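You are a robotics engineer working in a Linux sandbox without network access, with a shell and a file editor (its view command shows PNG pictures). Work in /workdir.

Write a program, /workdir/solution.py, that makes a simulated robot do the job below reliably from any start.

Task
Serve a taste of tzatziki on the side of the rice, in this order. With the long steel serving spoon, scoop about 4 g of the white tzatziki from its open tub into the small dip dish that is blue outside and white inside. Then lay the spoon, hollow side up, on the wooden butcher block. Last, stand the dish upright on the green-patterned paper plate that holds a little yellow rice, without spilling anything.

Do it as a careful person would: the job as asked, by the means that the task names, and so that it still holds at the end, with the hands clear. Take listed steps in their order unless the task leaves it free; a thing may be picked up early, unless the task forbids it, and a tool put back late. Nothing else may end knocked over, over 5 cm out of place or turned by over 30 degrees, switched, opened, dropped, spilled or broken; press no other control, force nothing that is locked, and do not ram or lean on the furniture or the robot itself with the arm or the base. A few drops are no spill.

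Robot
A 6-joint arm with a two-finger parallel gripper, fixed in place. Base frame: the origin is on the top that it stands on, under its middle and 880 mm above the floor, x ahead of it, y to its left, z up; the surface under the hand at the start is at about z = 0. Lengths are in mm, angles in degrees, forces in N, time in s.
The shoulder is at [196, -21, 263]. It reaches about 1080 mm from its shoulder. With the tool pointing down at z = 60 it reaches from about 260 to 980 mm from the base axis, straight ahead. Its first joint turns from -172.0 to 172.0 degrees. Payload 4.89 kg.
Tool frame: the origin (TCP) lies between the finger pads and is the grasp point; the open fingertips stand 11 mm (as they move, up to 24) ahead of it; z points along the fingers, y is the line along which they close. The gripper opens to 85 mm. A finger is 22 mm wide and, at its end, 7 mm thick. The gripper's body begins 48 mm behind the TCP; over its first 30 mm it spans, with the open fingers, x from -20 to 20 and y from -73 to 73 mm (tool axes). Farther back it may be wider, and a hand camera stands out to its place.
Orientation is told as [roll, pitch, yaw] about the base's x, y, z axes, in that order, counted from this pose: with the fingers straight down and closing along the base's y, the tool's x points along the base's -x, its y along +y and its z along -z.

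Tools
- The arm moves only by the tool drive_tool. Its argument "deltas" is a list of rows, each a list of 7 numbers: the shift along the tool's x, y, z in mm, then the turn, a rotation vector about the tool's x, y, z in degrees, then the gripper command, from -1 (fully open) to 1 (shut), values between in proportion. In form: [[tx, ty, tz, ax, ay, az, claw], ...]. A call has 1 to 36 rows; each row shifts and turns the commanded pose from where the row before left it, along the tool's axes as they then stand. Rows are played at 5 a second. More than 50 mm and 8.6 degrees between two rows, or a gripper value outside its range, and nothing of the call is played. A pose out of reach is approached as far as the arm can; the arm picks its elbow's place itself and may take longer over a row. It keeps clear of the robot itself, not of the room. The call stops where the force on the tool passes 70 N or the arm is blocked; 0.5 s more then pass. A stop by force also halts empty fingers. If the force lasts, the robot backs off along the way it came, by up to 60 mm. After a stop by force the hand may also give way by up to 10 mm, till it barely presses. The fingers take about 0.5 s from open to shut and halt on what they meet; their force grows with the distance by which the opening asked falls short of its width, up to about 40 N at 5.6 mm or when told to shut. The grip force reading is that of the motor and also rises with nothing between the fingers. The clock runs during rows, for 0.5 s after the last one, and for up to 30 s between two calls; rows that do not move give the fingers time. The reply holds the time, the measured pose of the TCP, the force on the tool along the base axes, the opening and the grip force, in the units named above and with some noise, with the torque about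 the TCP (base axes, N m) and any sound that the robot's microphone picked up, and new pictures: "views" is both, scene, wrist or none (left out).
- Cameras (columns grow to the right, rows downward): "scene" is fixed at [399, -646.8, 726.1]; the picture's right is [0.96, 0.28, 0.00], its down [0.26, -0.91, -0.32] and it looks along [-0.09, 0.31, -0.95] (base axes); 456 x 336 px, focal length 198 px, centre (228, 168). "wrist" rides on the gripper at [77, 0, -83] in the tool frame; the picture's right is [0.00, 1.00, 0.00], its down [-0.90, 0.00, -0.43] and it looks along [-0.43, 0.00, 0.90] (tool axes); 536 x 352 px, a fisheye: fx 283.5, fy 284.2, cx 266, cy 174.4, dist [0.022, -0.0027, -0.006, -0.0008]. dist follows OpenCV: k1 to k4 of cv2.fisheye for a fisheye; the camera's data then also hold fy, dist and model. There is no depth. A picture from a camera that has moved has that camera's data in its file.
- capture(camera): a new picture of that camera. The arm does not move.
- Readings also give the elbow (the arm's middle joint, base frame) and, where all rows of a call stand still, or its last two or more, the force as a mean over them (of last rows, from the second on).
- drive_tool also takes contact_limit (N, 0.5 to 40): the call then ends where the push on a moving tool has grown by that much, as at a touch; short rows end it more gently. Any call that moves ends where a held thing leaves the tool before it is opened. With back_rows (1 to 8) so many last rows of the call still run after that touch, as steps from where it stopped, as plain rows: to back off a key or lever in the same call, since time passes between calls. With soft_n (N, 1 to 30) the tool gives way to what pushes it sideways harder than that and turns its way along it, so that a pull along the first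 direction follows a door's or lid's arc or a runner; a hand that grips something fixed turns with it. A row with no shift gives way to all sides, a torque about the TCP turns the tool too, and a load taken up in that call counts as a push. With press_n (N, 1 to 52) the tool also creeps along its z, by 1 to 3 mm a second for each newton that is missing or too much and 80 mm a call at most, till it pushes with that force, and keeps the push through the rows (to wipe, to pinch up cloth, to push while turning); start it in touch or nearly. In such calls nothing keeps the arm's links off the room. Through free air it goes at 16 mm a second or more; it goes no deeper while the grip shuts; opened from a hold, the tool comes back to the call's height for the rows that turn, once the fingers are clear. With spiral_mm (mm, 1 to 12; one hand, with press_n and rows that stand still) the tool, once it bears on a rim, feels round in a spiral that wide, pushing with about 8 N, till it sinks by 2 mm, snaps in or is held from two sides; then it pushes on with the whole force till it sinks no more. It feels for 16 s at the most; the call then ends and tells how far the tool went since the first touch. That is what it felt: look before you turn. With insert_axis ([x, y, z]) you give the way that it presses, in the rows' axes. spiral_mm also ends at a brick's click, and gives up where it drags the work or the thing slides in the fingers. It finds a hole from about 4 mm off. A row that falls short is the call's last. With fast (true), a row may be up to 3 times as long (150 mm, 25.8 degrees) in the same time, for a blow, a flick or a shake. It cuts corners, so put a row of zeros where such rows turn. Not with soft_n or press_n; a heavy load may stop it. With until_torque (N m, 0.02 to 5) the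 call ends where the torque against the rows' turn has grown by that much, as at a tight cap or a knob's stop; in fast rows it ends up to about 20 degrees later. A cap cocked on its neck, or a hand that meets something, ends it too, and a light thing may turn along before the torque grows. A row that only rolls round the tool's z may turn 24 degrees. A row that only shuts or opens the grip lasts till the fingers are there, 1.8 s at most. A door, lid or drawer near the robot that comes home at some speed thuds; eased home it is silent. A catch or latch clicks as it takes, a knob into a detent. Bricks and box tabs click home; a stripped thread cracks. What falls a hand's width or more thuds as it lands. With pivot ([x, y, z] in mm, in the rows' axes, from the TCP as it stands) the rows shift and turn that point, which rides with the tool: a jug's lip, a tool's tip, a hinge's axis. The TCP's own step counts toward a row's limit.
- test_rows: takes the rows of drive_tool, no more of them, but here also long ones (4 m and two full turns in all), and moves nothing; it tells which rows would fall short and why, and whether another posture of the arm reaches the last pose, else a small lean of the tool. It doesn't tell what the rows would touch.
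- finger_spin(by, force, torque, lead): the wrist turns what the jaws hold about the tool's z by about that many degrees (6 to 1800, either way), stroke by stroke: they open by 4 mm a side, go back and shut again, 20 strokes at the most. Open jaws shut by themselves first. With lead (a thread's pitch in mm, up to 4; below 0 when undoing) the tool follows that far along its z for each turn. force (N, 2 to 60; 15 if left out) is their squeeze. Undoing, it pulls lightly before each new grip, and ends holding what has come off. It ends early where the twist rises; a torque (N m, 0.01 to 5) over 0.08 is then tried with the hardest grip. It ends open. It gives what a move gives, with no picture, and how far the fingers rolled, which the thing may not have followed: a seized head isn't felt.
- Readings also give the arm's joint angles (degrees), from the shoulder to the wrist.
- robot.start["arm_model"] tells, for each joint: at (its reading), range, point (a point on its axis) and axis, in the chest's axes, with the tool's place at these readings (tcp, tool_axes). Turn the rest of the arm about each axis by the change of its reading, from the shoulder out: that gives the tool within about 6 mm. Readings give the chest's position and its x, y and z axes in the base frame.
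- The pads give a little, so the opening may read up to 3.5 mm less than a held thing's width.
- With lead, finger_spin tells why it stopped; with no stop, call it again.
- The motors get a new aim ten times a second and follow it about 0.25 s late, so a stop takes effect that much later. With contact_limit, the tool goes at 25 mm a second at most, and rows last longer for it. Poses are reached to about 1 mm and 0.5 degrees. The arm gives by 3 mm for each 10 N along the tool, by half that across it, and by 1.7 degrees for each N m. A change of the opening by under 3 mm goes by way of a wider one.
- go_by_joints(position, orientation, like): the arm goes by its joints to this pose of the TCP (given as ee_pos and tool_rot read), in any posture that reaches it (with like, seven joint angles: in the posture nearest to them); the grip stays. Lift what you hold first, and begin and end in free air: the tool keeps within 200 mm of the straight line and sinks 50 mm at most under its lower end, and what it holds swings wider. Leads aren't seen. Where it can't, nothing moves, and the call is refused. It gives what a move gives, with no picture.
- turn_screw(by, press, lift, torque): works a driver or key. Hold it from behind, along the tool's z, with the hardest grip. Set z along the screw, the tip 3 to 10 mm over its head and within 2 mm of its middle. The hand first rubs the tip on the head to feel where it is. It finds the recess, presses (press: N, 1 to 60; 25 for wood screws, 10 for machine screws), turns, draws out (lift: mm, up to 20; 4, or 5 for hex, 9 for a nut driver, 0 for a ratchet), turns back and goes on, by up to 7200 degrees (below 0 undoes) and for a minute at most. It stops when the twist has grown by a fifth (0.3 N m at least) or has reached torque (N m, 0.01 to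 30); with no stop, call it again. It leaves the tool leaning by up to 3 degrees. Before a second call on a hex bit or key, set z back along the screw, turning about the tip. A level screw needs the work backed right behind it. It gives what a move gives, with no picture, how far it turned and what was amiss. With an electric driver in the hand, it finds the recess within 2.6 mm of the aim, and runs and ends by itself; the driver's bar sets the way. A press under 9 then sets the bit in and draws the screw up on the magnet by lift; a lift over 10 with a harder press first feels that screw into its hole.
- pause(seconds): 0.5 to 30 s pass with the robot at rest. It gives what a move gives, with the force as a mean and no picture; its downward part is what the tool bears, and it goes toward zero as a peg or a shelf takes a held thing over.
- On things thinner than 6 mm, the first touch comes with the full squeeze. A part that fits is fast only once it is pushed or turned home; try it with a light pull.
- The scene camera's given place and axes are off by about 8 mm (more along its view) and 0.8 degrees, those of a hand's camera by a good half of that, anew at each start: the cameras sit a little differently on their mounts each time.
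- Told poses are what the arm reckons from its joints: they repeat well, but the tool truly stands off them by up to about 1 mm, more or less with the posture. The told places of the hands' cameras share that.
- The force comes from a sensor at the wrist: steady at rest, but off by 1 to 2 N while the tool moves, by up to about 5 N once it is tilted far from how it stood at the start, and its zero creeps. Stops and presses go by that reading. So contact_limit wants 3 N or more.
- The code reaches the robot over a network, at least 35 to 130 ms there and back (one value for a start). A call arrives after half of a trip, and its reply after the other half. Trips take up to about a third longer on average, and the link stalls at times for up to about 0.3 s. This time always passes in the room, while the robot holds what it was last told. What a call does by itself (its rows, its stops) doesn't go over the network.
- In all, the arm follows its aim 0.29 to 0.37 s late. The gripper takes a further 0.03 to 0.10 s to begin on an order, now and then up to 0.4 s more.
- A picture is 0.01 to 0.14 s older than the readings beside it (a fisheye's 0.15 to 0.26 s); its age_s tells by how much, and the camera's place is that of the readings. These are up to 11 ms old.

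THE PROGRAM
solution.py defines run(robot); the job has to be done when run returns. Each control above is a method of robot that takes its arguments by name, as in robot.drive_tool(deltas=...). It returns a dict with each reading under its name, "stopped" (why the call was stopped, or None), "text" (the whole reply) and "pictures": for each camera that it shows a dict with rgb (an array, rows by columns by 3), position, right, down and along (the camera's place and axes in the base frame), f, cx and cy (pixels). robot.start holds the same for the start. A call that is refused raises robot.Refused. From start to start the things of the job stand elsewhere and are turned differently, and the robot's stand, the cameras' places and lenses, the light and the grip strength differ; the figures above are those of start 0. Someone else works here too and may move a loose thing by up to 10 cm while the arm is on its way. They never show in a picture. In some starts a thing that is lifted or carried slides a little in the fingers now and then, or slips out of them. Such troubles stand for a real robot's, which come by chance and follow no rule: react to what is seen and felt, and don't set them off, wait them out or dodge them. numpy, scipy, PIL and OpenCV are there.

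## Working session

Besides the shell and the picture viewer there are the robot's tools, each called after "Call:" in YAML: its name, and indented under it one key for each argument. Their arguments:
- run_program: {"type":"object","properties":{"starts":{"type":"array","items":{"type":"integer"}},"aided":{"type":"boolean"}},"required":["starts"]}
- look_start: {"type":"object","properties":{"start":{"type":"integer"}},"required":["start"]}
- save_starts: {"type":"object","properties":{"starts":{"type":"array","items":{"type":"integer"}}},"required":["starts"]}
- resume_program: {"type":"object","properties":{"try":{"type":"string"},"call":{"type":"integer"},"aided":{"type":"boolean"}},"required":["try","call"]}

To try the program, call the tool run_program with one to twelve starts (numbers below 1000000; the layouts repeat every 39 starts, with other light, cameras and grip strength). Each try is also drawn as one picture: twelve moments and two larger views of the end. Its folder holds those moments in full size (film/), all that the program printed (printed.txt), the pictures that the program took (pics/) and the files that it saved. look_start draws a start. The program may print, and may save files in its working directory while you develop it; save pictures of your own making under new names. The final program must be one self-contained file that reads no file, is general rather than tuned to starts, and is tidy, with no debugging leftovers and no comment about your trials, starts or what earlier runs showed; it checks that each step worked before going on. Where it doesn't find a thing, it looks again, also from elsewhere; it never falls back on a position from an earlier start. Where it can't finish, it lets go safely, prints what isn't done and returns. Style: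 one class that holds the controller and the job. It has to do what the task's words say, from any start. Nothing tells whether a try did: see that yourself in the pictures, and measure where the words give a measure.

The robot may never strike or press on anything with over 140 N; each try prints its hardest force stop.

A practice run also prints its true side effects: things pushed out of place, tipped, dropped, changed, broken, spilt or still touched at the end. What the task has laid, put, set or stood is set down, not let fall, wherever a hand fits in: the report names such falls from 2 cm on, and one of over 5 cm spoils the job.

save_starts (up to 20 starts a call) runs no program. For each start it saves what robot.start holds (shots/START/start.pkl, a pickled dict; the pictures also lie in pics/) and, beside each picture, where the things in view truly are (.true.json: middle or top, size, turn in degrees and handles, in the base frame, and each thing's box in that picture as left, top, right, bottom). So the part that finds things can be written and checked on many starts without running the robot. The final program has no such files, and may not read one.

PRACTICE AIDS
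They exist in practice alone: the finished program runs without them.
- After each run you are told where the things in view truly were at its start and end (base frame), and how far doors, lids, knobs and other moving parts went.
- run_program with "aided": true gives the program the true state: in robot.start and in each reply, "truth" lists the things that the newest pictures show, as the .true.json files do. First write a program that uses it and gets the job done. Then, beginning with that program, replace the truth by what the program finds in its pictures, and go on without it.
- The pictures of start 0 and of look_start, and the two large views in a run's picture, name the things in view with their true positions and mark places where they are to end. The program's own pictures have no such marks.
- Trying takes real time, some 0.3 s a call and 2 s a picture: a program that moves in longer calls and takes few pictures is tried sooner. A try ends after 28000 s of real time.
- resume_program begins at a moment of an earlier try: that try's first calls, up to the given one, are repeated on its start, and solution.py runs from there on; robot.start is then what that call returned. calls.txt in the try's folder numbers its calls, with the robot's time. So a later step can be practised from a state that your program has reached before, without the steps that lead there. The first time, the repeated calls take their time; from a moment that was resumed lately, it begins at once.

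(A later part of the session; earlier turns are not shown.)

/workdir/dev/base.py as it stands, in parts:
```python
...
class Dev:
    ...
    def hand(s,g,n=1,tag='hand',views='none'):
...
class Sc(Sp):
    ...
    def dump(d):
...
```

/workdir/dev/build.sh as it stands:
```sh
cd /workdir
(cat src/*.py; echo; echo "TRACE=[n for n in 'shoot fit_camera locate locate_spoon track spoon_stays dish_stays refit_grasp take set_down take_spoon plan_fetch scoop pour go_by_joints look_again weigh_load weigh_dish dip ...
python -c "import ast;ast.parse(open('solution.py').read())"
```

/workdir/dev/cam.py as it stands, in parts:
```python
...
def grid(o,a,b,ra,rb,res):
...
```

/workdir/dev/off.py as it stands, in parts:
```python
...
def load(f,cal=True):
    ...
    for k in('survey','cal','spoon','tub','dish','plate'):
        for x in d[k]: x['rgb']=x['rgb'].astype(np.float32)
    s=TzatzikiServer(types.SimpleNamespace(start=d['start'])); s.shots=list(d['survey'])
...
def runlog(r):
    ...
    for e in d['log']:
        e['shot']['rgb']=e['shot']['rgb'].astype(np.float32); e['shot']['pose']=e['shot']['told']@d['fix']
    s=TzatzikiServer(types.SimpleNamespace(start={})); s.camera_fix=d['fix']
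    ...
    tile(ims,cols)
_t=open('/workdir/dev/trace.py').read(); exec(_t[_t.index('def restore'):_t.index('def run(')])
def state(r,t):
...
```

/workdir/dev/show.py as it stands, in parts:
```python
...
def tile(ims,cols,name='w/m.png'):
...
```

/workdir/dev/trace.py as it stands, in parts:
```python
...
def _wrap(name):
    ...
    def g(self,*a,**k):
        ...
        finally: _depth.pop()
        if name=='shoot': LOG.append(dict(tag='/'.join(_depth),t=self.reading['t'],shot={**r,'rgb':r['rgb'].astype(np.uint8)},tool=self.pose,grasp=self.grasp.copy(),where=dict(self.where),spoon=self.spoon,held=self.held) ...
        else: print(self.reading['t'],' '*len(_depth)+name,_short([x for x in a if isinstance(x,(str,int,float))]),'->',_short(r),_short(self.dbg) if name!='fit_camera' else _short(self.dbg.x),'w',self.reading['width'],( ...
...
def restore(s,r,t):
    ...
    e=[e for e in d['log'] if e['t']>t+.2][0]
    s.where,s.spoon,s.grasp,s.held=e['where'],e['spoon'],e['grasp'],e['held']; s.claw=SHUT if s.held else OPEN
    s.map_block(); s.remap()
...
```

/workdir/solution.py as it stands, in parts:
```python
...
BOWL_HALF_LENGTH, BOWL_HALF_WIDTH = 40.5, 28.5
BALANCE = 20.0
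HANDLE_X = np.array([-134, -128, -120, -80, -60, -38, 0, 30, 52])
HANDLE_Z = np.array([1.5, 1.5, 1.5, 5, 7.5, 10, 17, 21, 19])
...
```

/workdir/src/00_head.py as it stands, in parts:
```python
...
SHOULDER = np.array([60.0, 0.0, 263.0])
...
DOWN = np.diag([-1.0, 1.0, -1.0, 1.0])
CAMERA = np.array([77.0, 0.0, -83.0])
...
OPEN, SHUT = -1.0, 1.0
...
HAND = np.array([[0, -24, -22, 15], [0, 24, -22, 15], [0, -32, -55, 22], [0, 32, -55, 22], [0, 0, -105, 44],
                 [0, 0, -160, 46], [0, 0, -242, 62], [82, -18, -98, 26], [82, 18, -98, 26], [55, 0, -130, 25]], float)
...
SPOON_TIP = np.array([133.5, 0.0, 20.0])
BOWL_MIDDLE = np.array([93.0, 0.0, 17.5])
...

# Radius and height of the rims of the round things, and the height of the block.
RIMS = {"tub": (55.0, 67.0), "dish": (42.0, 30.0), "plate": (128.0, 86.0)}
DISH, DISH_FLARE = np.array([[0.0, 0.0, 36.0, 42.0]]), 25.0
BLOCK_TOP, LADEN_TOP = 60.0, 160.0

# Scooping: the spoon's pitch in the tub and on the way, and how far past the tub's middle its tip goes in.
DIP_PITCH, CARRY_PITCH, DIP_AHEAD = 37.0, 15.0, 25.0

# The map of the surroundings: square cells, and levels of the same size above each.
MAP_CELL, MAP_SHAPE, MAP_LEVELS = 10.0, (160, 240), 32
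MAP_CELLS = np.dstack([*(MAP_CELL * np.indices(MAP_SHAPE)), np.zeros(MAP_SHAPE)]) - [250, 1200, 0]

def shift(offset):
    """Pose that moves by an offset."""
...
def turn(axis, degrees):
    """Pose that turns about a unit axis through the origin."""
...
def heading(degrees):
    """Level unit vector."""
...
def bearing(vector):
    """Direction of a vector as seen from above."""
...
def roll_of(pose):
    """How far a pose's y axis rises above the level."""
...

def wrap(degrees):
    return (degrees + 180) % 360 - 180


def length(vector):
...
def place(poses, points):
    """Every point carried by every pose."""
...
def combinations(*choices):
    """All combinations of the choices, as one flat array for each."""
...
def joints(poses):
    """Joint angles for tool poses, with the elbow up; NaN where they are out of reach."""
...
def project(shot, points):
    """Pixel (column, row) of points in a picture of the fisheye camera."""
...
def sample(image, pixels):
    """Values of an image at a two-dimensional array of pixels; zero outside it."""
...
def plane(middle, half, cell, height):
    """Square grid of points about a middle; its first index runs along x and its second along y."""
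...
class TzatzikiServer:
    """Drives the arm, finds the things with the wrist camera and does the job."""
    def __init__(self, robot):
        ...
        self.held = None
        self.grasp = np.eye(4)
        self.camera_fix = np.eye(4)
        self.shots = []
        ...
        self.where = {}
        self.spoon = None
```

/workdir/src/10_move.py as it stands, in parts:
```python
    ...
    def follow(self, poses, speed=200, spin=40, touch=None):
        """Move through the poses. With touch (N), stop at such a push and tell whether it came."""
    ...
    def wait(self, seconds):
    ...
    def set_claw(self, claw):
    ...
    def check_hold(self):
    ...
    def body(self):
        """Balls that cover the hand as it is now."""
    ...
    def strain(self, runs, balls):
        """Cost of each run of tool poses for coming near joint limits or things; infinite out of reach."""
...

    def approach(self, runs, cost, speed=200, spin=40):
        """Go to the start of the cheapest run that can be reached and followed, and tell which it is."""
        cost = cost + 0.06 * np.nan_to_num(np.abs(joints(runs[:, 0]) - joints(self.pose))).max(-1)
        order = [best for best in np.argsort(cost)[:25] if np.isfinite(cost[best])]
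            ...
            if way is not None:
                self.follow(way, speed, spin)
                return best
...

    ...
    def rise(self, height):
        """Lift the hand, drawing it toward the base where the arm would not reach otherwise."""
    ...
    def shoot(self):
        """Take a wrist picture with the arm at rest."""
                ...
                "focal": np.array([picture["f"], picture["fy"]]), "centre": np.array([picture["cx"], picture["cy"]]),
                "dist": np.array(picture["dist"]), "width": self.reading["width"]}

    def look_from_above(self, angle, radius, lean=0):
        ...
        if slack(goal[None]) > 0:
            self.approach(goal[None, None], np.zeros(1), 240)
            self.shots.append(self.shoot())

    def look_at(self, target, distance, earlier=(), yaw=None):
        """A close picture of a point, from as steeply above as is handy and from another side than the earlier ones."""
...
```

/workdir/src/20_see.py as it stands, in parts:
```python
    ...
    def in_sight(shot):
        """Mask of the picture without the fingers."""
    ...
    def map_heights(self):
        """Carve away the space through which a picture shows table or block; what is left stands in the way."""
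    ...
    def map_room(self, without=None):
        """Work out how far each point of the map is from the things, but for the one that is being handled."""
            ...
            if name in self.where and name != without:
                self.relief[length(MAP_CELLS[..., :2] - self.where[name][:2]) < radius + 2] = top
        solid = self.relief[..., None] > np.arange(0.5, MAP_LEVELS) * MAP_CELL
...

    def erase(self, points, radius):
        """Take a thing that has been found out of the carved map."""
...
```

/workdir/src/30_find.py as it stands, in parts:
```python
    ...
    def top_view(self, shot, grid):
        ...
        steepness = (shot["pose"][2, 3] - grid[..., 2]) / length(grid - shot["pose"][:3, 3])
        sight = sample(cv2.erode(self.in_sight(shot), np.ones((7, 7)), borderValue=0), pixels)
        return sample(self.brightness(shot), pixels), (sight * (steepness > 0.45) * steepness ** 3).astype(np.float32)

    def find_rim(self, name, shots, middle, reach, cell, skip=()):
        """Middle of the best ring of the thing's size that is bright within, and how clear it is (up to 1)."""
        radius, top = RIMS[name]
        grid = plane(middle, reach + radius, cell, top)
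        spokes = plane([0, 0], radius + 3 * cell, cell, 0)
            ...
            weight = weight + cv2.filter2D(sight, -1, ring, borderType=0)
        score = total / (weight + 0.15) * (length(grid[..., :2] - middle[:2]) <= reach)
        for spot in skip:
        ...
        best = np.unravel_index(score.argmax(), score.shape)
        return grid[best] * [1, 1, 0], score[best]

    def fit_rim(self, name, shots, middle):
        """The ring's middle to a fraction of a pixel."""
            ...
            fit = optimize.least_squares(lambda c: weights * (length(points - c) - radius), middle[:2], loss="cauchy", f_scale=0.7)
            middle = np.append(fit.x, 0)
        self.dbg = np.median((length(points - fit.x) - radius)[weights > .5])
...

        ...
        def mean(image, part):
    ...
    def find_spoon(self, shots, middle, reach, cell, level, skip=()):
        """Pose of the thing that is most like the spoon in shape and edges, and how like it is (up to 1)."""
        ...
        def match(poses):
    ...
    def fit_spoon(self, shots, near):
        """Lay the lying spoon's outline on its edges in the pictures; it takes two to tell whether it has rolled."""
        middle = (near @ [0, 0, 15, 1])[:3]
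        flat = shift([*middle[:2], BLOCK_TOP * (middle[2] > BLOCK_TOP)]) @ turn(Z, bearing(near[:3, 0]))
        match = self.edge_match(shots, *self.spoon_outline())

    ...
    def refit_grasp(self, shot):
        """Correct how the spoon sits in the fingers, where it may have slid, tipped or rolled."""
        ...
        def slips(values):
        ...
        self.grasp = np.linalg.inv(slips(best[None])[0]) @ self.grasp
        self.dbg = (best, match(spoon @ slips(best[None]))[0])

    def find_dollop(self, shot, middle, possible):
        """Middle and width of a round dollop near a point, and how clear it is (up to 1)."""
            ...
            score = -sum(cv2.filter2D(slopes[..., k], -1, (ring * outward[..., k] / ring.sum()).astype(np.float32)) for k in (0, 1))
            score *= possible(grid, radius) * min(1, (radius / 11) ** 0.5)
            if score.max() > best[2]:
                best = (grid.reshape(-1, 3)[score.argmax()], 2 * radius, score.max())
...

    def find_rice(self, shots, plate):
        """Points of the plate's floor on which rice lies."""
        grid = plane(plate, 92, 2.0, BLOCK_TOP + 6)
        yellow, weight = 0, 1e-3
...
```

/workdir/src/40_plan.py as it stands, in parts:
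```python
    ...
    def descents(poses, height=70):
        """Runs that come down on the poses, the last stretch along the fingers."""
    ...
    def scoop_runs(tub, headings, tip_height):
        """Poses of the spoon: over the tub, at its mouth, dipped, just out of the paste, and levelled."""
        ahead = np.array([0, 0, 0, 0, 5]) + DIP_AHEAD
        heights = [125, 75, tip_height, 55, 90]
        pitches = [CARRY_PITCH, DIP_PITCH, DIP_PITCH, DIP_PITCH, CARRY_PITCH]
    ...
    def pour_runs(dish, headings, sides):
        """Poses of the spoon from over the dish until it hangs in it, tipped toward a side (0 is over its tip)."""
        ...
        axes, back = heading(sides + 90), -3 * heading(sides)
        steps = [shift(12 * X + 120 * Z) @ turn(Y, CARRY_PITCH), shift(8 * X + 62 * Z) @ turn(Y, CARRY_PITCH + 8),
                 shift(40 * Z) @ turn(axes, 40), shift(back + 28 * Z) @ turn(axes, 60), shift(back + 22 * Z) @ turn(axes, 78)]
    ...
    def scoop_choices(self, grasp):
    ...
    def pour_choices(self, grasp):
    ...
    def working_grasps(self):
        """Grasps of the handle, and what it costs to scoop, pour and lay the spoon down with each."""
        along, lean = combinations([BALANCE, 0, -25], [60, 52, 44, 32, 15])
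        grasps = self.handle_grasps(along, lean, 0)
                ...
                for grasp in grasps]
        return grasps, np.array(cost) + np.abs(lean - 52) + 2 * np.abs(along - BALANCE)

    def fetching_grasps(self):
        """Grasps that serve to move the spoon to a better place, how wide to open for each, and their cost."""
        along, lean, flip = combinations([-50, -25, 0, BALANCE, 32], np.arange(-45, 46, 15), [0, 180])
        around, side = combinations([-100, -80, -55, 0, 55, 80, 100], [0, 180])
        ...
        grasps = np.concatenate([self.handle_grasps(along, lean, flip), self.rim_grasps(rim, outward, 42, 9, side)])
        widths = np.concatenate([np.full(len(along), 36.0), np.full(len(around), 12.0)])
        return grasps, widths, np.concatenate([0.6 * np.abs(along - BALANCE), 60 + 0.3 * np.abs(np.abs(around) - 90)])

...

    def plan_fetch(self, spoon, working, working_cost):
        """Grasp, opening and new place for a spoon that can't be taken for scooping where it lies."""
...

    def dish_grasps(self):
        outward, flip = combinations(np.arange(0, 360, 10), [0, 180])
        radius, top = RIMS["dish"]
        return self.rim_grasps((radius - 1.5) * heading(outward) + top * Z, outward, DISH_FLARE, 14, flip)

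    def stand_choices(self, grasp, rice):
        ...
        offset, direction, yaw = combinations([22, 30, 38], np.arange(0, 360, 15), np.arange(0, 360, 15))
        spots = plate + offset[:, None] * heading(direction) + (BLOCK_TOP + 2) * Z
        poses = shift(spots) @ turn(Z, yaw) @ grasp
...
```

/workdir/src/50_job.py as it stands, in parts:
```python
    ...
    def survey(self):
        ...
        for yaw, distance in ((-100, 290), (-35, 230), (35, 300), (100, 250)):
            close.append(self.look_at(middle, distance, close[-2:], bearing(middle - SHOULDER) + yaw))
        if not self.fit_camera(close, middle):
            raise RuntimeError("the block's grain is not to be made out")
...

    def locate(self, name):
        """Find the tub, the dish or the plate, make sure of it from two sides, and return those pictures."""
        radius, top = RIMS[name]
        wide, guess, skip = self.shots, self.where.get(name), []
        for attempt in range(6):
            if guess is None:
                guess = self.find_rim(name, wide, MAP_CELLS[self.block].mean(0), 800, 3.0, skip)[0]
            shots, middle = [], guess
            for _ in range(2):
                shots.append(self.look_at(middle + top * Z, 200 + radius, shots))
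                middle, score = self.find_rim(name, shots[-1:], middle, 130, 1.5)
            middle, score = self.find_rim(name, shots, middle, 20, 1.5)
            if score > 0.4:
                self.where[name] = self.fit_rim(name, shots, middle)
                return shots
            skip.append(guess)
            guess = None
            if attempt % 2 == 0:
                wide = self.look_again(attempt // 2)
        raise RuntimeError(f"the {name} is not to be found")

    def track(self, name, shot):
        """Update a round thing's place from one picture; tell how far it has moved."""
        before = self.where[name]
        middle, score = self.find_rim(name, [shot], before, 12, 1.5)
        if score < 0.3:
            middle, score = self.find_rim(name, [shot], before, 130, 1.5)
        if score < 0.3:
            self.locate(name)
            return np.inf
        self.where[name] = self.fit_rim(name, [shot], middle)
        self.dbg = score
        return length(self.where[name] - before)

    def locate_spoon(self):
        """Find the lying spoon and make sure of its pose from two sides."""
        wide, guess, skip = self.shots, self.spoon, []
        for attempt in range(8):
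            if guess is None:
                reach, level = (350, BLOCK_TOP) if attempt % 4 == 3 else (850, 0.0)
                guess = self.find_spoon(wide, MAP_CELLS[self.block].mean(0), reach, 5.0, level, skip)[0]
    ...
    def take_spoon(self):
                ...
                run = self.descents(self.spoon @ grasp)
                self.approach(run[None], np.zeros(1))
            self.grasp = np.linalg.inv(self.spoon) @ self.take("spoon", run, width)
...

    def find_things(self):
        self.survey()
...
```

View /workdir/w/m.png

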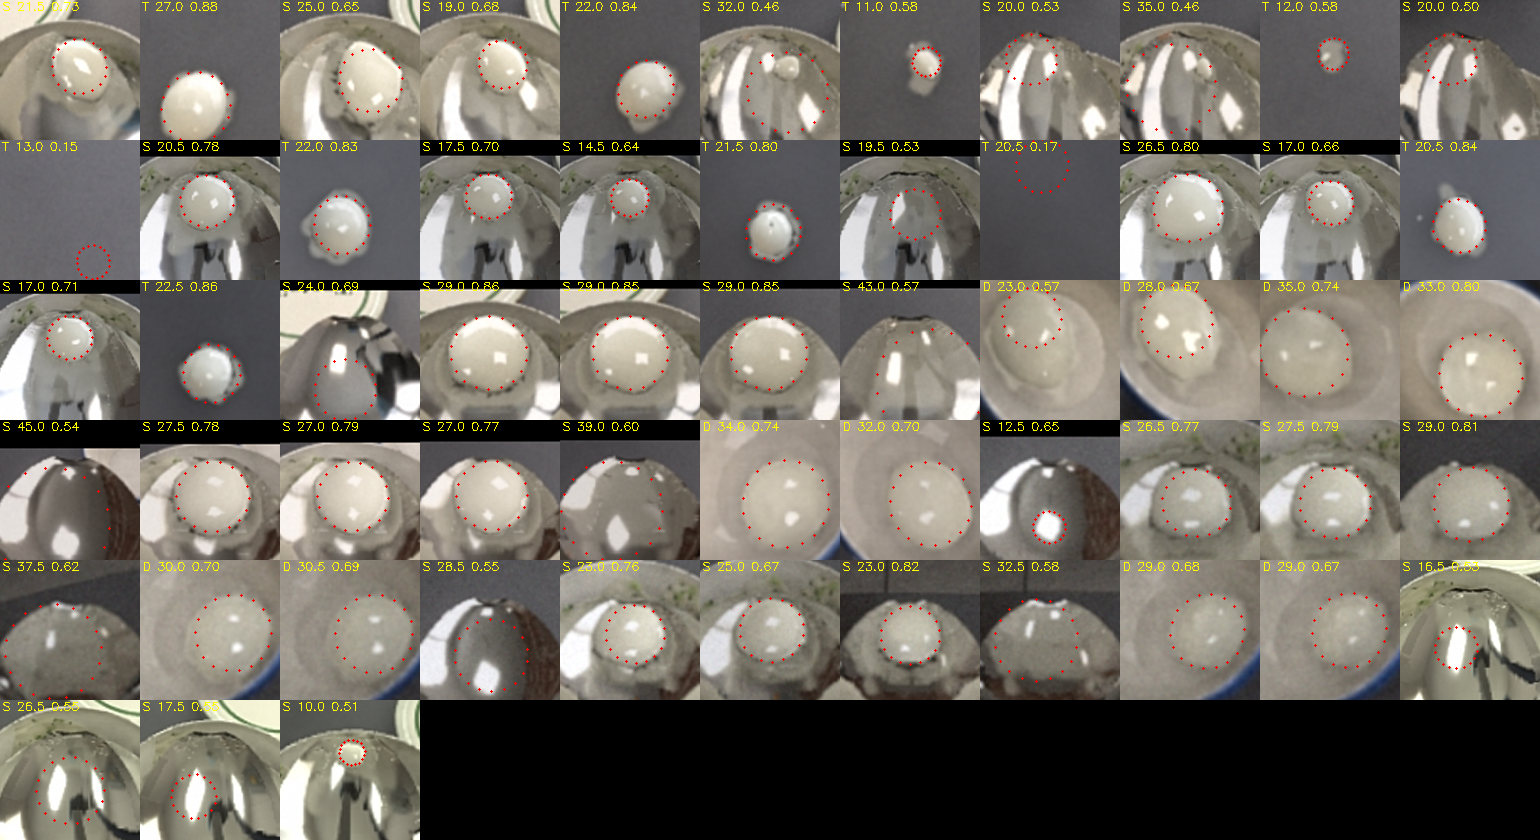

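```bash
cd /workdir
python - <<'E'
s=open('src/00_head.py').read()
s=s.replace('''# Radius and height of the rims of the round things, and the height of the block.
RIMS = {"tub": (55.0, 67.0), "dish": (42.0, 30.0), "plate": (128.0, 86.0)}
DISH, DISH_FLARE = np.array([[0.0, 0.0, 36.0, 42.0]]), 25.0
BLOCK_TOP, LADEN_TOP = 60.0, 160.0
''','''# Radius and height of the rims of the round things, and the heights of what things stand on.
RIMS = {"tub": (55.0, 67.0), "dish": (42.0, 30.0), "plate": (128.0, 26.0)}
DISH, DISH_FLARE = np.array([[0.0, 0.0, 36.0, 42.0]]), 25.0
BLOCK_TOP, PLATE_FLOOR, LADEN_TOP = 60.0, 63.0, 160.0
''')
s=s.replace('''DIP_PITCH, CARRY_PITCH, DIP_AHEAD = 37.0, 15.0, 25.0
''','''DIP_PITCH, CARRY_PITCH, DIP_AHEAD = 37.0, 15.0, 25.0

# The helping in grams, and how wide a dollop of that weight is in the spoon and in the dish.
HELPING, WIDTH_IN_SPOON, WIDTH_IN_DISH = 4.0, 22.0, 26.5
''')
s=s.replace('''        self.grasp = np.eye(4)
''','''        self.seat = self.grasp = np.eye(4)
''').replace('''        self.spoon = None
''','''        self.spoon = None
        self.tip_height = 34.5
        self.load = self.served = 0.0
''')
open('src/00_head.py','w').write(s)

s=open('src/10_move.py').read()
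s=s.replace('''"dist": np.array(picture["dist"]), "width": self.reading["width"]}''','''"dist": np.array(picture["dist"]), "width": self.reading["width"], "hidden": []}''')
a=s.index('    def look_at(')
s=s[:a]+'''    def look_at(self, target, distance, earlier=(), dislike=np.zeros_like):
        """A close picture of a point, from as steeply above as is handy and from another side than the earlier ones.

        A held thing stays about level. dislike gives a cost for each yaw of the hand.
        """
        if self.held:
            pitches, asides = ([8, 16], [-0.42, 0.42]) if self.held == "spoon" else (0, 0)
            yaws, leans, sides = combinations(np.arange(0, 360, 15), pitches, asides)
            attitudes = turn(Z, yaws) @ turn(Y, leans) @ self.grasp
            sights = np.column_stack([-0.2 + 0 * sides, sides, 1 + 0 * sides])
        else:
            yaws, leans, sides = combinations(np.arange(0, 360, 15), [0, 15, 30, 45], np.arange(0, 360, 45))
            attitudes = turn(heading(sides), leans) @ turn(Z, yaws) @ DOWN
            sights = np.array([[-0.27, 0, 1]])
        attitudes[:, :3, 3] = 0
        poses = shift(target) @ attitudes @ shift(-distance * sights / length(sights)[:, None] - CAMERA)
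        eyes = place(poses, CAMERA[None])[:, 0]
        cost = self.strain(poses[:, None], self.body() + [0, 0, 0, 15]) + 0.3 * leans + dislike(yaws)
        cost += np.degrees(np.arccos(np.clip((eyes[:, 2] - target[2]) / distance, -1, 1)))
        for shot in earlier:
            cost += 120 * np.maximum(0, 0.55 - length(eyes - shot["pose"][:3, 3]) / distance)
        self.approach(poses[:, None], cost)
        return self.shoot()
'''
s=s.replace('''    def approach(self, runs, cost, speed=200, spin=40):
        """Go to the start of the cheapest run that can be reached and followed, and tell which it is."""
''','''    def approach(self, runs, cost):
        """Go to the start of the cheapest run that can be reached and followed, and tell which it is."""
''').replace("self.follow(way, speed, spin)","self.follow(way, *((130, 30) if self.held else (220, 40)))").replace("np.zeros(1), 240)","np.zeros(1))")
open('src/10_move.py','w').write(s)

s=open('src/20_see.py').read()
s=s.replace("< radius + 2] = top","< radius + 2] = self.where[name][2] + top")
open('src/20_see.py','w').write(s)

s=open('src/30_find.py').read()
s=s.replace('''        sight = sample(cv2.erode(self.in_sight(shot), np.ones((7, 7)), borderValue=0), pixels)
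''','''        sight = cv2.fillPoly(self.in_sight(shot), shot["hidden"], 0) if shot["hidden"] else self.in_sight(shot)
        sight = sample(cv2.erode(sight, np.ones((7, 7)), borderValue=0), pixels)
''')
s=s.replace("grid = plane(middle, reach + radius, cell, top)","grid = plane(middle, reach + radius + 3 * cell, cell, middle[2] + top)")
s=s.replace("(weight + 0.15) *","(weight + min(0.15, 0.06 * len(shots))) *").replace("return grid[best] * [1, 1, 0], score[best]","return grid[best] - top * Z, score[best]")
s=s.replace("middle = np.append(fit.x, 0)","middle = np.append(fit.x, middle[2])")
s=s.replace('''        self.dbg = (best, match(spoon @ slips(best[None]))[0])
''','''        rim = project(shot, place(self.pose @ np.linalg.inv(self.grasp), points[points[:, 0] > 50]))
        shot["hidden"] = [cv2.convexHull(rim.round().astype(np.int32))]
        self.dbg = (best, match(spoon @ slips(best[None]))[0])
''')
s=s.replace('''    def find_rice''','''    def weigh_load(self, shot):
        """Grams of tzatziki in the spoon, going by the width of the dollop that gathers behind its tip."""
        spoon = self.pose @ np.linalg.inv(self.grasp)
        middle, tip = place(spoon, np.array([[116.0, 0, 17], SPOON_TIP]))

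        def possible(grid, radius):
            seen_at = length(project(shot, grid) - project(shot, tip)) * length(middle - shot["pose"][:3, 3]) / shot["focal"][0]
            return (length(grid - middle) < 16) & (np.abs(seen_at - radius - 2) < 7) & (radius < 19)

        _, width, score = self.find_dollop(shot, middle, possible)
        self.dbg = (width, score)
        return HELPING * (width / WIDTH_IN_SPOON) ** 2.7 if score > 0.62 else 0.0

    def weigh_dish(self, shots):
        """Grams of tzatziki in the dish, going by the width of the dollop on its floor."""
        middle = self.where["dish"] + 8 * Z
        found = [self.find_dollop(shot, middle, lambda grid, radius: length(grid - middle) < 34 - radius) for shot in shots]
        self.dbg = [((m - middle)[:2], w, c) for m, w, c in found]
        return max(HELPING * (width / WIDTH_IN_DISH) ** 2.7 * (score > 0.45) for _, width, score in found)

    def find_rice''')
s=s.replace("plane(plate, 92, 2.0, BLOCK_TOP + 6)","plane(plate, 92, 2.0, PLATE_FLOOR + 3)")
open('src/30_find.py','w').write(s)

s=open('src/40_plan.py').read()
s=s.replace("heights = [125, 75, tip_height, 55, 90]","heights = [125, 77, tip_height, 57, 92]")
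s=s.replace("@ turn(Y, CARRY_PITCH), shift(8 * X + 62 * Z) @ turn(Y, CARRY_PITCH + 8),","@ turn(Y, 8), shift(8 * X + 66 * Z) @ turn(Y, CARRY_PITCH),")
s=s.replace("combinations([BALANCE, 0, -25], [60, 52, 44, 32, 15])","combinations([-12, -30], [60, 52, 44, 36, 26, 14])").replace("2 * np.abs(along - BALANCE)","np.abs(along + 12)")
s=s.replace("[-50, -25, 0, BALANCE, 32]","[-50, -25, -5, 15, 30]").replace("0.6 * np.abs(along - BALANCE)","0.6 * np.abs(along + 5)").replace("np.full(len(along), 36.0)","np.full(len(along), 28.0)")
a=s.index('    def plan_fetch'); b=s.index('    def dish_grasps')
s=s[:a]+'''    def better_places(self):
        """Places on the table near the spoon's own, and what it costs to take it from each for scooping."""
        places, margin = self.resting_places(self.table_cells(self.spoon), 0.0, 3)
        cost = 0.1 * length(places[:, :3, 3] - self.spoon[:3, 3]) + np.maximum(0, 45 - margin)
        cost += 0.15 * np.abs(wrap(bearing(places[:, :3, 0]) - bearing(self.spoon[:3, 0])))
        near = np.argsort(cost)[:3000]
        taking = [extra + self.strain(self.descents(places[near] @ grasp), HAND[2:] + [0, 0, 0, 10])
                  for grasp, extra in zip(*self.working_grasps())]
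        return places[near], cost[near] + np.min(taking, axis=0)

    def plan_fetch(self):
        """Grasp, opening and new place for a spoon that can't be taken for scooping as it lies."""
        grasps, widths, cost = self.fetching_grasps()
        grasps = shift((widths > 20)[:, None] * 20 * abs(self.spoon[2, 1]) * Z) @ grasps
        cost = cost + self.strain(self.descents(self.spoon @ grasps), HAND[2:])
        places, later = self.better_places()
        best = (np.inf,)
        for k in np.argsort(cost)[:20]:
            total = cost[k] + later + self.strain(self.descents(places @ grasps[k]), HAND[2:])
            total += 0.1 * np.nan_to_num(np.abs(joints(places @ grasps[k]) - joints(self.spoon @ grasps[k]))).max(-1)
            if total.min(initial=np.inf) < best[0]:
                best = (total.min(), grasps[k], widths[k], places[total.argmin()])
        if len(best) == 1:
            raise RuntimeError("the spoon lies out of reach")
        return best[1:]

'''+s[b:]
s=s.replace("DISH_FLARE, 14, flip)","DISH_FLARE, 17, flip)").replace("heading(direction) + (BLOCK_TOP + 2) * Z","heading(direction) + (PLATE_FLOOR - BLOCK_TOP) * Z")
open('src/40_plan.py','w').write(s)
s=open('src/00_head.py').read(); s=s.replace("BALANCE = 20.0\n",""); open('src/00_head.py','w').write(s)

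s=open('src/50_job.py').read()
s=s.replace('''            close.append(self.look_at(middle, distance, close[-2:], bearing(middle - SHOULDER) + yaw))
''','''            wanted = bearing(middle - SHOULDER) + yaw
            close.append(self.look_at(middle, distance, close[-2:], lambda yaws: np.abs(wrap(yaws - wanted))))
''')
a=s.index('    def locate(self')
s=s[:a]+'''    def locate(self, name):
        """Find the tub, the dish or the plate, make sure of it from two sides, and return those pictures."""
        radius, top = RIMS[name]
        wide, guess, skip = self.shots, self.where.get(name), []
        for attempt in range(6):
            if guess is None:
                on_block = name == "plate" or (name == "dish" and attempt % 3 == 2)
                guess = self.find_rim(name, wide, MAP_CELLS[self.block].mean(0) + on_block * BLOCK_TOP * Z, 800, 3.0, skip)[0]
            shots, middle = [], guess
            for _ in range(2):
                shots.append(self.look_at(middle + top * Z, 200 + radius, shots))
                middle, score = self.find_rim(name, shots[-1:], middle, 130, 1.5)
            middle, score = self.find_rim(name, shots, middle, 20, 1.5)
            if score > 0.42:
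                self.where[name] = self.fit_rim(name, shots, middle)
                self.dbg = (self.where[name], score)
                return shots
            skip.append(guess)
            guess = None
            if attempt % 2 == 0:
                wide = self.look_again(attempt // 2)
        raise RuntimeError(f"the {name} is not to be found")

    def locate_spoon(self):
        """Find the lying spoon and make sure of its pose from two sides."""
        wide, guess, skip = self.shots, self.spoon, []
        for attempt in range(8):
            if guess is None:
                reach, level = (350, BLOCK_TOP) if attempt % 4 == 3 else (850, 0.0)
                guess = self.find_spoon(wide, MAP_CELLS[self.block].mean(0), reach, 5.0, level, skip)[0]
            shots, pose, level = [], guess, level_of(guess)
            for _ in range(4):
                along = bearing(pose[:3, 0])
                shots = shots[-1:] + [self.look_at(pose[:3, 3] + 12 * Z, 300, shots[-1:], lambda yaws: 15 * heading(yaws - along)[:, 0] ** 2)]
                pose, likeness = self.find_spoon(shots, pose[:3, 3], 130, 3.0, level)
                if len(shots) == 2 and not 0.32 < likeness < 0.43:
                    break
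            self.dbg = (pose, likeness, roll_of(pose))
            if likeness > 0.39:
                self.spoon = pose
                self.shots += shots
                return
            skip.append(guess[:3, 3])
            guess = None
            if attempt % 2 == 0:
                wide = self.look_again(attempt // 2)
        raise RuntimeError("the spoon is not to be found")

    def stays(self, name, shot):
        """Whether a picture shows the thing still where it was found."""
        if name == "spoon":
            pose, edges = self.fit_spoon([shot], self.spoon)
            moved = length((pose - self.spoon) @ np.append(BOWL_MIDDLE, 1))
            self.dbg = (edges, moved)
            return edges > 0.36 and moved < 6
        middle, score = self.find_rim(name, [shot], self.where[name], 14, 1.5)
        self.dbg = (score, length(middle - self.where[name]))
        return score > 0.25 and length(middle - self.where[name]) < 6

    def watch(self, name):
        """Picture taken with a thing in hand over another; if that one is not in place, find it anew and start over."""
        shot = self.shoot()
        if self.held == "spoon":
            self.refit_grasp(shot)
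        if not self.stays(name, shot):
            self.rise(40)
            self.locate(name)
            raise RuntimeError(f"the {name} is not where it was seen")
        return shot

    def remap(self):
        """Carve the map anew and take the things of the job out of it, since their places are known."""
        self.map_heights()
        for name, middle in self.where.items():
            self.erase(middle[None], RIMS[name][0] + 12)
        self.erase(place(self.spoon, np.linspace(-130, 130, 14)[:, None] * X), 48)
        self.map_room()

    # ---------------------------------------------------------------- taking and setting down

    def take(self, name, run, width):
        """From the start of a run, come down on a thing while it stays in place, grip it and lift it."""
        self.set_claw(1 - 2 * width / 85)
        for step, pose in enumerate(run):
            blocked = step and self.follow(pose, 25, touch=8) and length(self.pose[:3, 3] - run[-1, :3, 3]) > 5
            if blocked or not self.stays(name, self.shoot()):
                self.follow(run[max(step - 1, 0)::-1], 50)
                raise RuntimeError(f"the {name} is not where it was seen")
        self.set_claw(SHUT)
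        self.held = name
        self.seat = self.grasp = np.linalg.inv(self.spoon if name == "spoon" else shift(self.where[name])) @ self.pose
        self.check_hold()
        self.follow(shift(20 * Z) @ self.pose, 30)

    def set_down(self, goal):
        """Lower the held thing until it rests at a pose, let go and draw the hand back."""
        self.follow(shift(25 * Z) @ goal @ self.seat, 50)
        self.follow(shift(-2.5 * Z) @ goal @ self.seat, 15, touch=10 if self.held == "spoon" else 5)
        if self.pose[2, 3] > (goal @ self.seat)[2, 3] + 12:
            raise RuntimeError(f"something is in the way of the {self.held}")
        if self.held == "spoon":
            self.spoon = goal
        else:
            self.where[self.held] = goal[:3, 3]
        width, self.held = self.reading["width"], None
        self.set_claw(1 - 2 * (width + (20 if width > 6.5 else 12)) / 85)
        self.follow(self.pose @ shift(-26 * Z), 40)
        self.rise(60)

    def put_spoon(self, places, cost):
        """Set the spoon down at the best of these places."""
        runs = self.descents(places @ self.seat)
        self.set_down(places[self.approach(runs, cost + self.strain(runs, HAND[2:]))])

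    def take_spoon(self):
        """Get the spoon into the hand, held for scooping; move it first if it lies badly for that."""
        for _ in range(4):
            self.locate_spoon()
            self.remap()
            grasps, cost = self.working_grasps()
            if level_of(self.spoon) and self.served > 0.75 * HELPING:
                return
            runs = self.descents(self.spoon @ turn(X, -roll_of(self.spoon)) @ grasps)
            direct = cost + self.strain(runs, HAND[2:])
            if direct.min() < cost.min() + 60 and abs(roll_of(self.spoon)) < 8:
                self.take("spoon", runs[self.approach(runs, direct)], 30)
                self.rise(40)
                return
            grasp, width, better = self.plan_fetch()
            run = self.descents(self.spoon @ grasp)
            self.approach(run[None], np.zeros(1))
            self.take("spoon", run, width)
            run = np.stack([shift(30 * Z) @ better, better]) @ self.seat
            self.approach(run[None], np.zeros(1))
            self.set_down(better)
        raise RuntimeError("the spoon could not be taken")

    def spoon_sits_well(self):
        """Whether the spoon is in the hand much as it was taken."""
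        slip = self.seat @ np.linalg.inv(self.grasp)
        return self.reading["width"] > 7 and abs(roll_of(slip)) < 14 and length(slip @ [*SPOON_TIP, 1] - [*SPOON_TIP, 1]) < 55

    # ---------------------------------------------------------------- the three steps

    def scoop(self, wanted):
        """Dip the spoon, deeper or less deep each time, until it holds about that many grams."""
        self.map_room("tub")
        headings, runs, cost = self.scoop_choices(self.grasp)
        best = self.approach(runs, cost)
        self.follow(runs[best, -1], 60)
        self.watch("tub")
        for attempt in range(9):
            if not self.spoon_sits_well():
                raise RuntimeError("the spoon has shifted in the fingers")
            run = self.scoop_runs(self.where["tub"], headings[best], self.tip_height) @ self.grasp
            self.load = 0.0
            self.follow(run[1], 60)
            self.follow(run[2], 40)
            self.follow(run[3:], 50)
            self.wait(2)
            before = self.grasp
            self.load = self.weigh_load(self.watch("tub"))
            if abs(self.load - wanted) < 0.55 + 0.06 * attempt:
                return
            if length((np.linalg.inv(before) - np.linalg.inv(self.grasp)) @ [*SPOON_TIP, 1]) < 5:
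                self.tip_height = np.clip(self.tip_height + np.clip(0.8 * (self.load - wanted), -2.2, 3), 12, 45)
        raise RuntimeError("the spoon did not take up the right amount")

    def pour(self):
        """Carry the spoon to the dish and tip it until it is empty."""
        self.map_room()
        (headings, sides), runs, cost = self.pour_choices(self.grasp)
        best = self.approach(runs, cost)
        run = self.pour_runs(self.where["dish"], headings[best], sides[best])
        self.watch("dish")
        self.follow(run[1] @ self.grasp, 50, 25)
        if not self.weigh_load(self.watch("dish")):
            self.load = 0.0
            raise RuntimeError("the tzatziki is no longer in the spoon")
        self.served, self.load = self.served + self.load, 0.0
        for _ in range(2):
            self.follow(run[2:] @ self.grasp, 45, 25)
            self.wait(3)
            self.follow(run[3::-1] @ self.grasp, 70, 35)
            if self.weigh_load(self.watch("dish")) < 1:
                break
        self.dbg = (headings[best], sides[best])

    def dose(self):
        """Spoon the helping into the dish."""
        while self.served < 0.75 * HELPING:
            if self.held == "spoon" and not self.load and not self.spoon_sits_well():
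                self.map_room()
                self.put_spoon(*self.better_places())
            if self.held != "spoon":
                self.load = 0.0
                self.take_spoon()
            if abs(self.served + self.load - HELPING) > 1:
                self.scoop(HELPING - self.served)
            self.pour()

    def lay_spoon(self):
        """Lay the spoon on the bare part of the block and see that it lies there."""
        if self.held != "spoon":
            self.take_spoon()
        if self.held:
            self.map_room()
            places, margin = self.resting_places(self.free_wood, BLOCK_TOP, 3)
            self.put_spoon(places, np.maximum(0, 70 - margin))
            self.set_claw(OPEN)
            self.locate_spoon()
        if not level_of(self.spoon):
            raise RuntimeError("the spoon is not on the block")

    def take_dish(self):
        """Pinch the dish's rim, on a side from which it can also be stood on the plate."""
        self.rice = self.find_rice(self.locate("plate"), self.where["plate"])
        self.dbg = self.weigh_dish(self.locate("dish"))
        grasps = self.dish_grasps()
        self.map_room("dish")
        later = np.tile([self.stand_choices(grasp, self.rice)[-1].min() for grasp in grasps[:2]], len(grasps) // 2)
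        runs = self.descents(shift(self.where["dish"]) @ grasps)
        clear_sight = np.vstack([HAND, [[50, 0, -40, 30]]])
        self.take("dish", runs[self.approach(runs, self.strain(runs, clear_sight) + later)], 20)

    def stand_dish(self):
        """Stand the dish on the plate beside the rice and see that it stands there."""
        if self.held != "dish":
            self.take_dish()
        else:
            self.rice = self.find_rice(self.locate("plate"), self.where["plate"])
        spots, runs, cost = self.stand_choices(self.grasp, self.rice)
        best = self.approach(runs, cost)
        self.watch("plate")
        self.set_down(runs[best, -1] @ np.linalg.inv(self.grasp))
        self.set_claw(OPEN)
        self.weigh_dish(self.locate("dish"))
        if length(self.where["dish"] - self.where["plate"]) > 60:
            raise RuntimeError("the dish is not on the plate")

'''+s[s.index('    def find_things'):]
open('src/50_job.py','w').write(s)
s=open('src/00_head.py').read()
s=s.replace('''def wrap(degrees):''','''def level_of(pose):
    """Height of what a lying thing rests on: the table or the block."""
    return BLOCK_TOP * (pose[2, 3] > BLOCK_TOP / 2)


def wrap(degrees):''')
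open('src/00_head.py','w').write(s)
s=open('src/30_find.py').read()
s=s.replace("BLOCK_TOP * (middle[2] > BLOCK_TOP)]","level_of(near)]")
open('src/30_find.py','w').write(s)
s=open('dev/trace.py').read()
s=s.replace("held=self.held))","held=self.held,seat=self.seat,truth=getattr(self,'truth',None)))")
s=s.replace("e['shot']['pose']=e['shot']['told']@d['fix']","e['shot']['pose']=e['shot']['told']@d['fix']; e['shot'].setdefault('hidden',[])")
s=s.replace("s.claw=SHUT if","s.seat=e.get('seat',s.grasp); s.claw=SHUT if")
open('dev/trace.py','w').write(s)
s=open('dev/off.py').read()
s=s.replace("x['rgb']=x['rgb'].astype(np.float32)","x['rgb']=x['rgb'].astype(np.float32); x['hidden']=[]").replace("e['shot']['pose']=e['shot']['told']@d['fix']","e['shot']['pose']=e['shot']['told']@d['fix']; e['shot'].setdefault('hidden',[])")
s+='''
def at(s,e):
    s.reading={'ee_pos':e['tool'][:3,3],'tool_rot':Rotation.from_matrix((e['tool']@DOWN)[:3,:3]).as_euler('xyz',degrees=True),'width':e['shot']['width']}
'''
open('dev/off.py','w').write(s)
E
sed -i 's/track spoon_stays dish_stays/stays/; s/ dip/ put_spoon/' dev/build.sh; sh dev/build.sh; python -m pyflakes solution.py 2>/dev/null | head
cat > /tmp/a.py <<'E'
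exec(open('dev/off.py').read())
for r in('031_start41','028_start2','028_start39','028_start42','030','031_start119'):
    s,L,d=runlog(r); print('\n',r,end=' '); first=True
    for e in L:
        t=e['tag']; s.where=e['where']
        if t[:4]=='load' or t in('scoop','pour'):
            if first: s.grasp=e['grasp']; first=False
            at(s,e); s.refit_grasp(e['shot']); g=s.weigh_load(e['shot']); print('%s %.1f(%.1f %.2f)'%(t[:1],g,*s.dbg),end=' '); s.stays('dish' if t=='pour' else 'tub',e['shot']); print('[%.2f %.1f]'%s.dbg,end=' ')
        if t=='take': s.stays('dish',e['shot']); print('D[%.2f %.1f]'%s.dbg,end=' '); s.where={'dish':e['where']['dish']+[30,25,0]}; s.stays('dish',e['shot']); print('f%.2f'%s.dbg[0],end=' ')
E
python /tmp/a.py
```

```text
 031_start41 l 3.1(20.0 0.78) [0.48 1.5] l 2.2(17.5 0.71) [0.48 1.5] l 1.3(14.5 0.64) [0.47 1.5] l 0.0(21.0 0.51) [0.50 0.0] l 6.6(26.5 0.80) [0.48 1.5] l 2.0(17.0 0.67) [0.48 1.5] l 2.2(17.5 0.71) [0.49 2.1] 
 028_start2 s 0.0(22.0 0.53) [0.67 0.0] s 8.8(29.5 0.86) [0.42 1.5] s 8.4(29.0 0.84) [0.42 1.5] p 8.4(29.0 0.85) [0.60 1.5] p 0.0(35.0 0.46) [0.63 0.0] D[0.76 0.0] f0.13 D[0.59 1.5] f0.17 D[0.49 1.5] f0.19 
 028_start39 s 0.0(37.5 0.46) [0.71 3.0] s 7.3(27.5 0.78) [0.57 0.0] s 7.3(27.5 0.79) [0.56 0.0] p 7.3(27.5 0.77) [0.62 0.0] p 0.0(34.5 0.57) [0.62 0.0] D[0.80 0.0] f0.14 D[0.45 1.5] f0.16 D[0.27 1.5] f0.12 D[0.77 0.0] f0.14 D[0.36 2.1] f0.16 D[0.28 2.1] f0.12 D[0.79 0.0] f0.13 D[0.46 2.1] f0.16 D[0.28 2.1] f0.13 D[0.80 0.0] f0.14 D[0.45 2.1] f0.17 D[0.25 2.1] f0.13 
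 028_start42 s 0.0(26.0 0.60) [0.64 3.0] s 7.0(27.0 0.77) [0.50 1.5] s 7.3(27.5 0.78) [0.48 1.5] p 8.4(29.0 0.81) [0.70 1.5] p 0.0(37.5 0.62) [0.70 0.0] D[0.81 0.0] f0.15 D[0.65 0.0] f0.10 D[0.59 1.5] f0.10 
 030 s 0.0(29.0 0.52) [0.68 3.4] s 4.5(23.0 0.76) [0.52 0.0] s 5.6(25.0 0.66) [0.51 0.0] p 4.8(23.5 0.82) [0.66 1.5] p 0.0(33.0 0.58) [0.67 0.0] 
 031_start119 l 0.0(23.5 0.44) [0.54 0.0] l 0.0(26.5 0.42) [0.52 0.0] l 0.0(21.5 0.35) [0.54 0.0] l 0.0(10.0 0.51) [0.45 0.0] 
```

```bash
cd /workdir; python - <<'E'
s=open('src/30_find.py').read()
s=s.replace("def find_dollop(self, shot, middle, possible):","def find_dollop(self, shot, middle, possible):").replace('''            score *= possible(grid, radius) * min(1, (radius / 11) ** 0.5)
''','''            score = np.minimum(score, LOW * np.min([-sum(cv2.filter2D(slopes[..., k], -1, (part * outward[..., k] / part.sum()).astype(np.float32)) for k in (0, 1)) for part in [ring * (outward @ heading(a) > 0.5) for a in (0, 90, 180, 270)]], axis=0) + ADD) if LOW else score
            score *= possible(grid, radius) * min(1, (radius / 11) ** 0.5)
''').replace("+ 0.008","+ SOFT")
open('/tmp/f.py','w').write(s)
E
cat > /tmp/a.py <<'E'
exec(open('dev/off.py').read())
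src=open('/tmp/f.py').read(); exec('class B:\n'+src); TzatzikiServer.find_dollop=B.find_dollop
E=[]
for r in('031_start41','031_start2','028_start2','028_start39','028_start42','030','031_start119'):
    s,L,d=runlog(r); first=True
    for e in L:
        t=e['tag']
        if t[:4] in('load','carr') or t in('scoop','pour'):
            if first: s.grasp=e['grasp']; first=False
            at(s,e); s.refit_grasp(e['shot']); e['g']=s.grasp; E.append(e)
pickle.dump(E,open('/tmp/E.pkl','wb'))
R=[]
for SOFT,LOW,ADD in((.008,0,0),(.02,0,0),(.04,0,0),(.02,1,.15)):
    row=[]
    for e in E: at(s,e); s.grasp=e['g']; s.weigh_load(e['shot']); row.append(s.dbg)
    R.append(row)
R=np.array(R); o=np.argsort(R[0,:,1])
for k in o: print(' '.join('%4.1f %.2f |'%tuple(x) for x in R[:,k]),E[k]['tag'],E[k]['t'])
E
python /tmp/a.py | awk 'NR>8' | cut -c1-70 | paste - - 
```

```text
32.0 0.47 | 32.0 0.37 | 28.0 0.29 | 32.0 0.37 | load 2 30.0 229.2	23.5 0.49 | 23.0 0.42 | 23.0 0.36 | 23.0 0.40 | carry 0 106.4
10.5 0.50 | 20.5 0.42 | 20.5 0.35 | 10.5 0.42 | load 4 30.0 317.8	10.0 0.51 | 10.0 0.44 | 10.0 0.37 | 10.0 0.44 | load 2 37.0 175.2
19.5 0.52 | 19.5 0.41 | 19.5 0.32 | 19.5 0.41 | carry 2 170.5	16.5 0.52 | 16.5 0.43 | 13.0 0.35 | 25.0 0.41 | carry 2 180.8
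29.0 0.52 | 29.0 0.42 | 37.5 0.33 | 37.5 0.40 | scoop 145.3	20.5 0.52 | 20.5 0.42 | 20.5 0.33 | 20.0 0.40 | load 2 32.5 164.9
28.0 0.52 | 28.0 0.42 | 28.0 0.33 | 12.5 0.40 | carry 4 323.4	22.0 0.53 | 21.0 0.44 | 21.0 0.37 | 21.5 0.42 | scoop 112.1
21.0 0.53 | 20.5 0.46 | 20.5 0.38 | 18.0 0.37 | carry 1 147.8	20.5 0.53 | 20.5 0.45 | 20.5 0.37 | 16.5 0.41 | load 3 25.0 267.9
34.5 0.57 | 34.5 0.48 | 35.5 0.40 | 34.5 0.48 | pour 227.4	33.0 0.58 | 32.5 0.48 | 31.5 0.40 | 36.5 0.44 | pour 180.4
26.0 0.60 | 26.0 0.49 | 26.0 0.38 | 26.0 0.49 | scoop 114.5	37.5 0.62 | 37.5 0.51 | 37.5 0.42 | 37.5 0.46 | pour 149.3
15.0 0.63 | 15.0 0.55 | 15.0 0.46 | 15.0 0.55 | carry 1 138.3	14.5 0.64 | 15.0 0.55 | 15.0 0.45 | 15.0 0.55 | load 1 32.5 133.2
25.0 0.65 | 25.5 0.54 | 25.5 0.44 | 25.5 0.53 | load 1 25.0 187.4	25.0 0.66 | 25.0 0.57 | 25.0 0.47 | 19.0 0.50 | scoop 160.3
17.0 0.67 | 17.5 0.58 | 17.5 0.48 | 17.5 0.58 | load 3 32.5 206.6	19.0 0.67 | 19.0 0.57 | 18.5 0.46 | 19.5 0.56 | carry 1 201.9
19.0 0.69 | 19.0 0.58 | 19.0 0.47 | 19.0 0.58 | load 1 30.0 196.9	17.0 0.69 | 17.0 0.60 | 17.0 0.50 | 17.0 0.60 | carry 4 244.0
17.0 0.71 | 17.5 0.61 | 17.5 0.50 | 17.5 0.61 | load 4 32.5 238.2	17.5 0.71 | 17.5 0.62 | 18.0 0.52 | 17.5 0.62 | load 1 27.5 123.8
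17.5 0.73 | 17.5 0.64 | 18.0 0.53 | 17.5 0.64 | carry 3 212.2	22.0 0.73 | 22.0 0.61 | 21.5 0.50 | 22.0 0.61 | load 0 30.0 154.9
21.5 0.74 | 21.5 0.62 | 21.0 0.50 | 21.5 0.62 | carry 0 159.6	23.0 0.76 | 23.5 0.63 | 24.0 0.51 | 24.0 0.55 | scoop 151.6
27.0 0.77 | 27.5 0.63 | 27.5 0.50 | 28.5 0.59 | scoop 121.4	27.5 0.77 | 27.5 0.66 | 27.5 0.54 | 27.5 0.59 | pour 212.5
27.5 0.78 | 28.0 0.66 | 28.5 0.55 | 28.0 0.65 | scoop 200.6	20.0 0.78 | 20.5 0.67 | 21.0 0.56 | 20.5 0.67 | load 0 32.5 93.8
27.5 0.78 | 27.5 0.64 | 28.0 0.51 | 28.0 0.60 | scoop 130.2	27.5 0.79 | 27.5 0.68 | 27.5 0.56 | 27.5 0.66 | scoop 209.2
20.5 0.79 | 21.0 0.69 | 21.0 0.58 | 21.0 0.69 | carry 0 98.4	26.5 0.80 | 27.0 0.68 | 27.0 0.56 | 27.0 0.68 | load 3 27.5 197.2
29.0 0.81 | 29.0 0.67 | 29.0 0.53 | 29.0 0.67 | pour 134.0	23.5 0.82 | 23.5 0.70 | 24.0 0.57 | 23.5 0.70 | pour 165.4
29.0 0.84 | 29.0 0.73 | 29.5 0.60 | 29.0 0.73 | scoop 126.6	29.0 0.85 | 29.0 0.73 | 29.5 0.61 | 29.0 0.73 | pour 132.8
29.5 0.86 | 29.5 0.75 | 29.5 0.63 | 29.5 0.75 | scoop 118.0	
```

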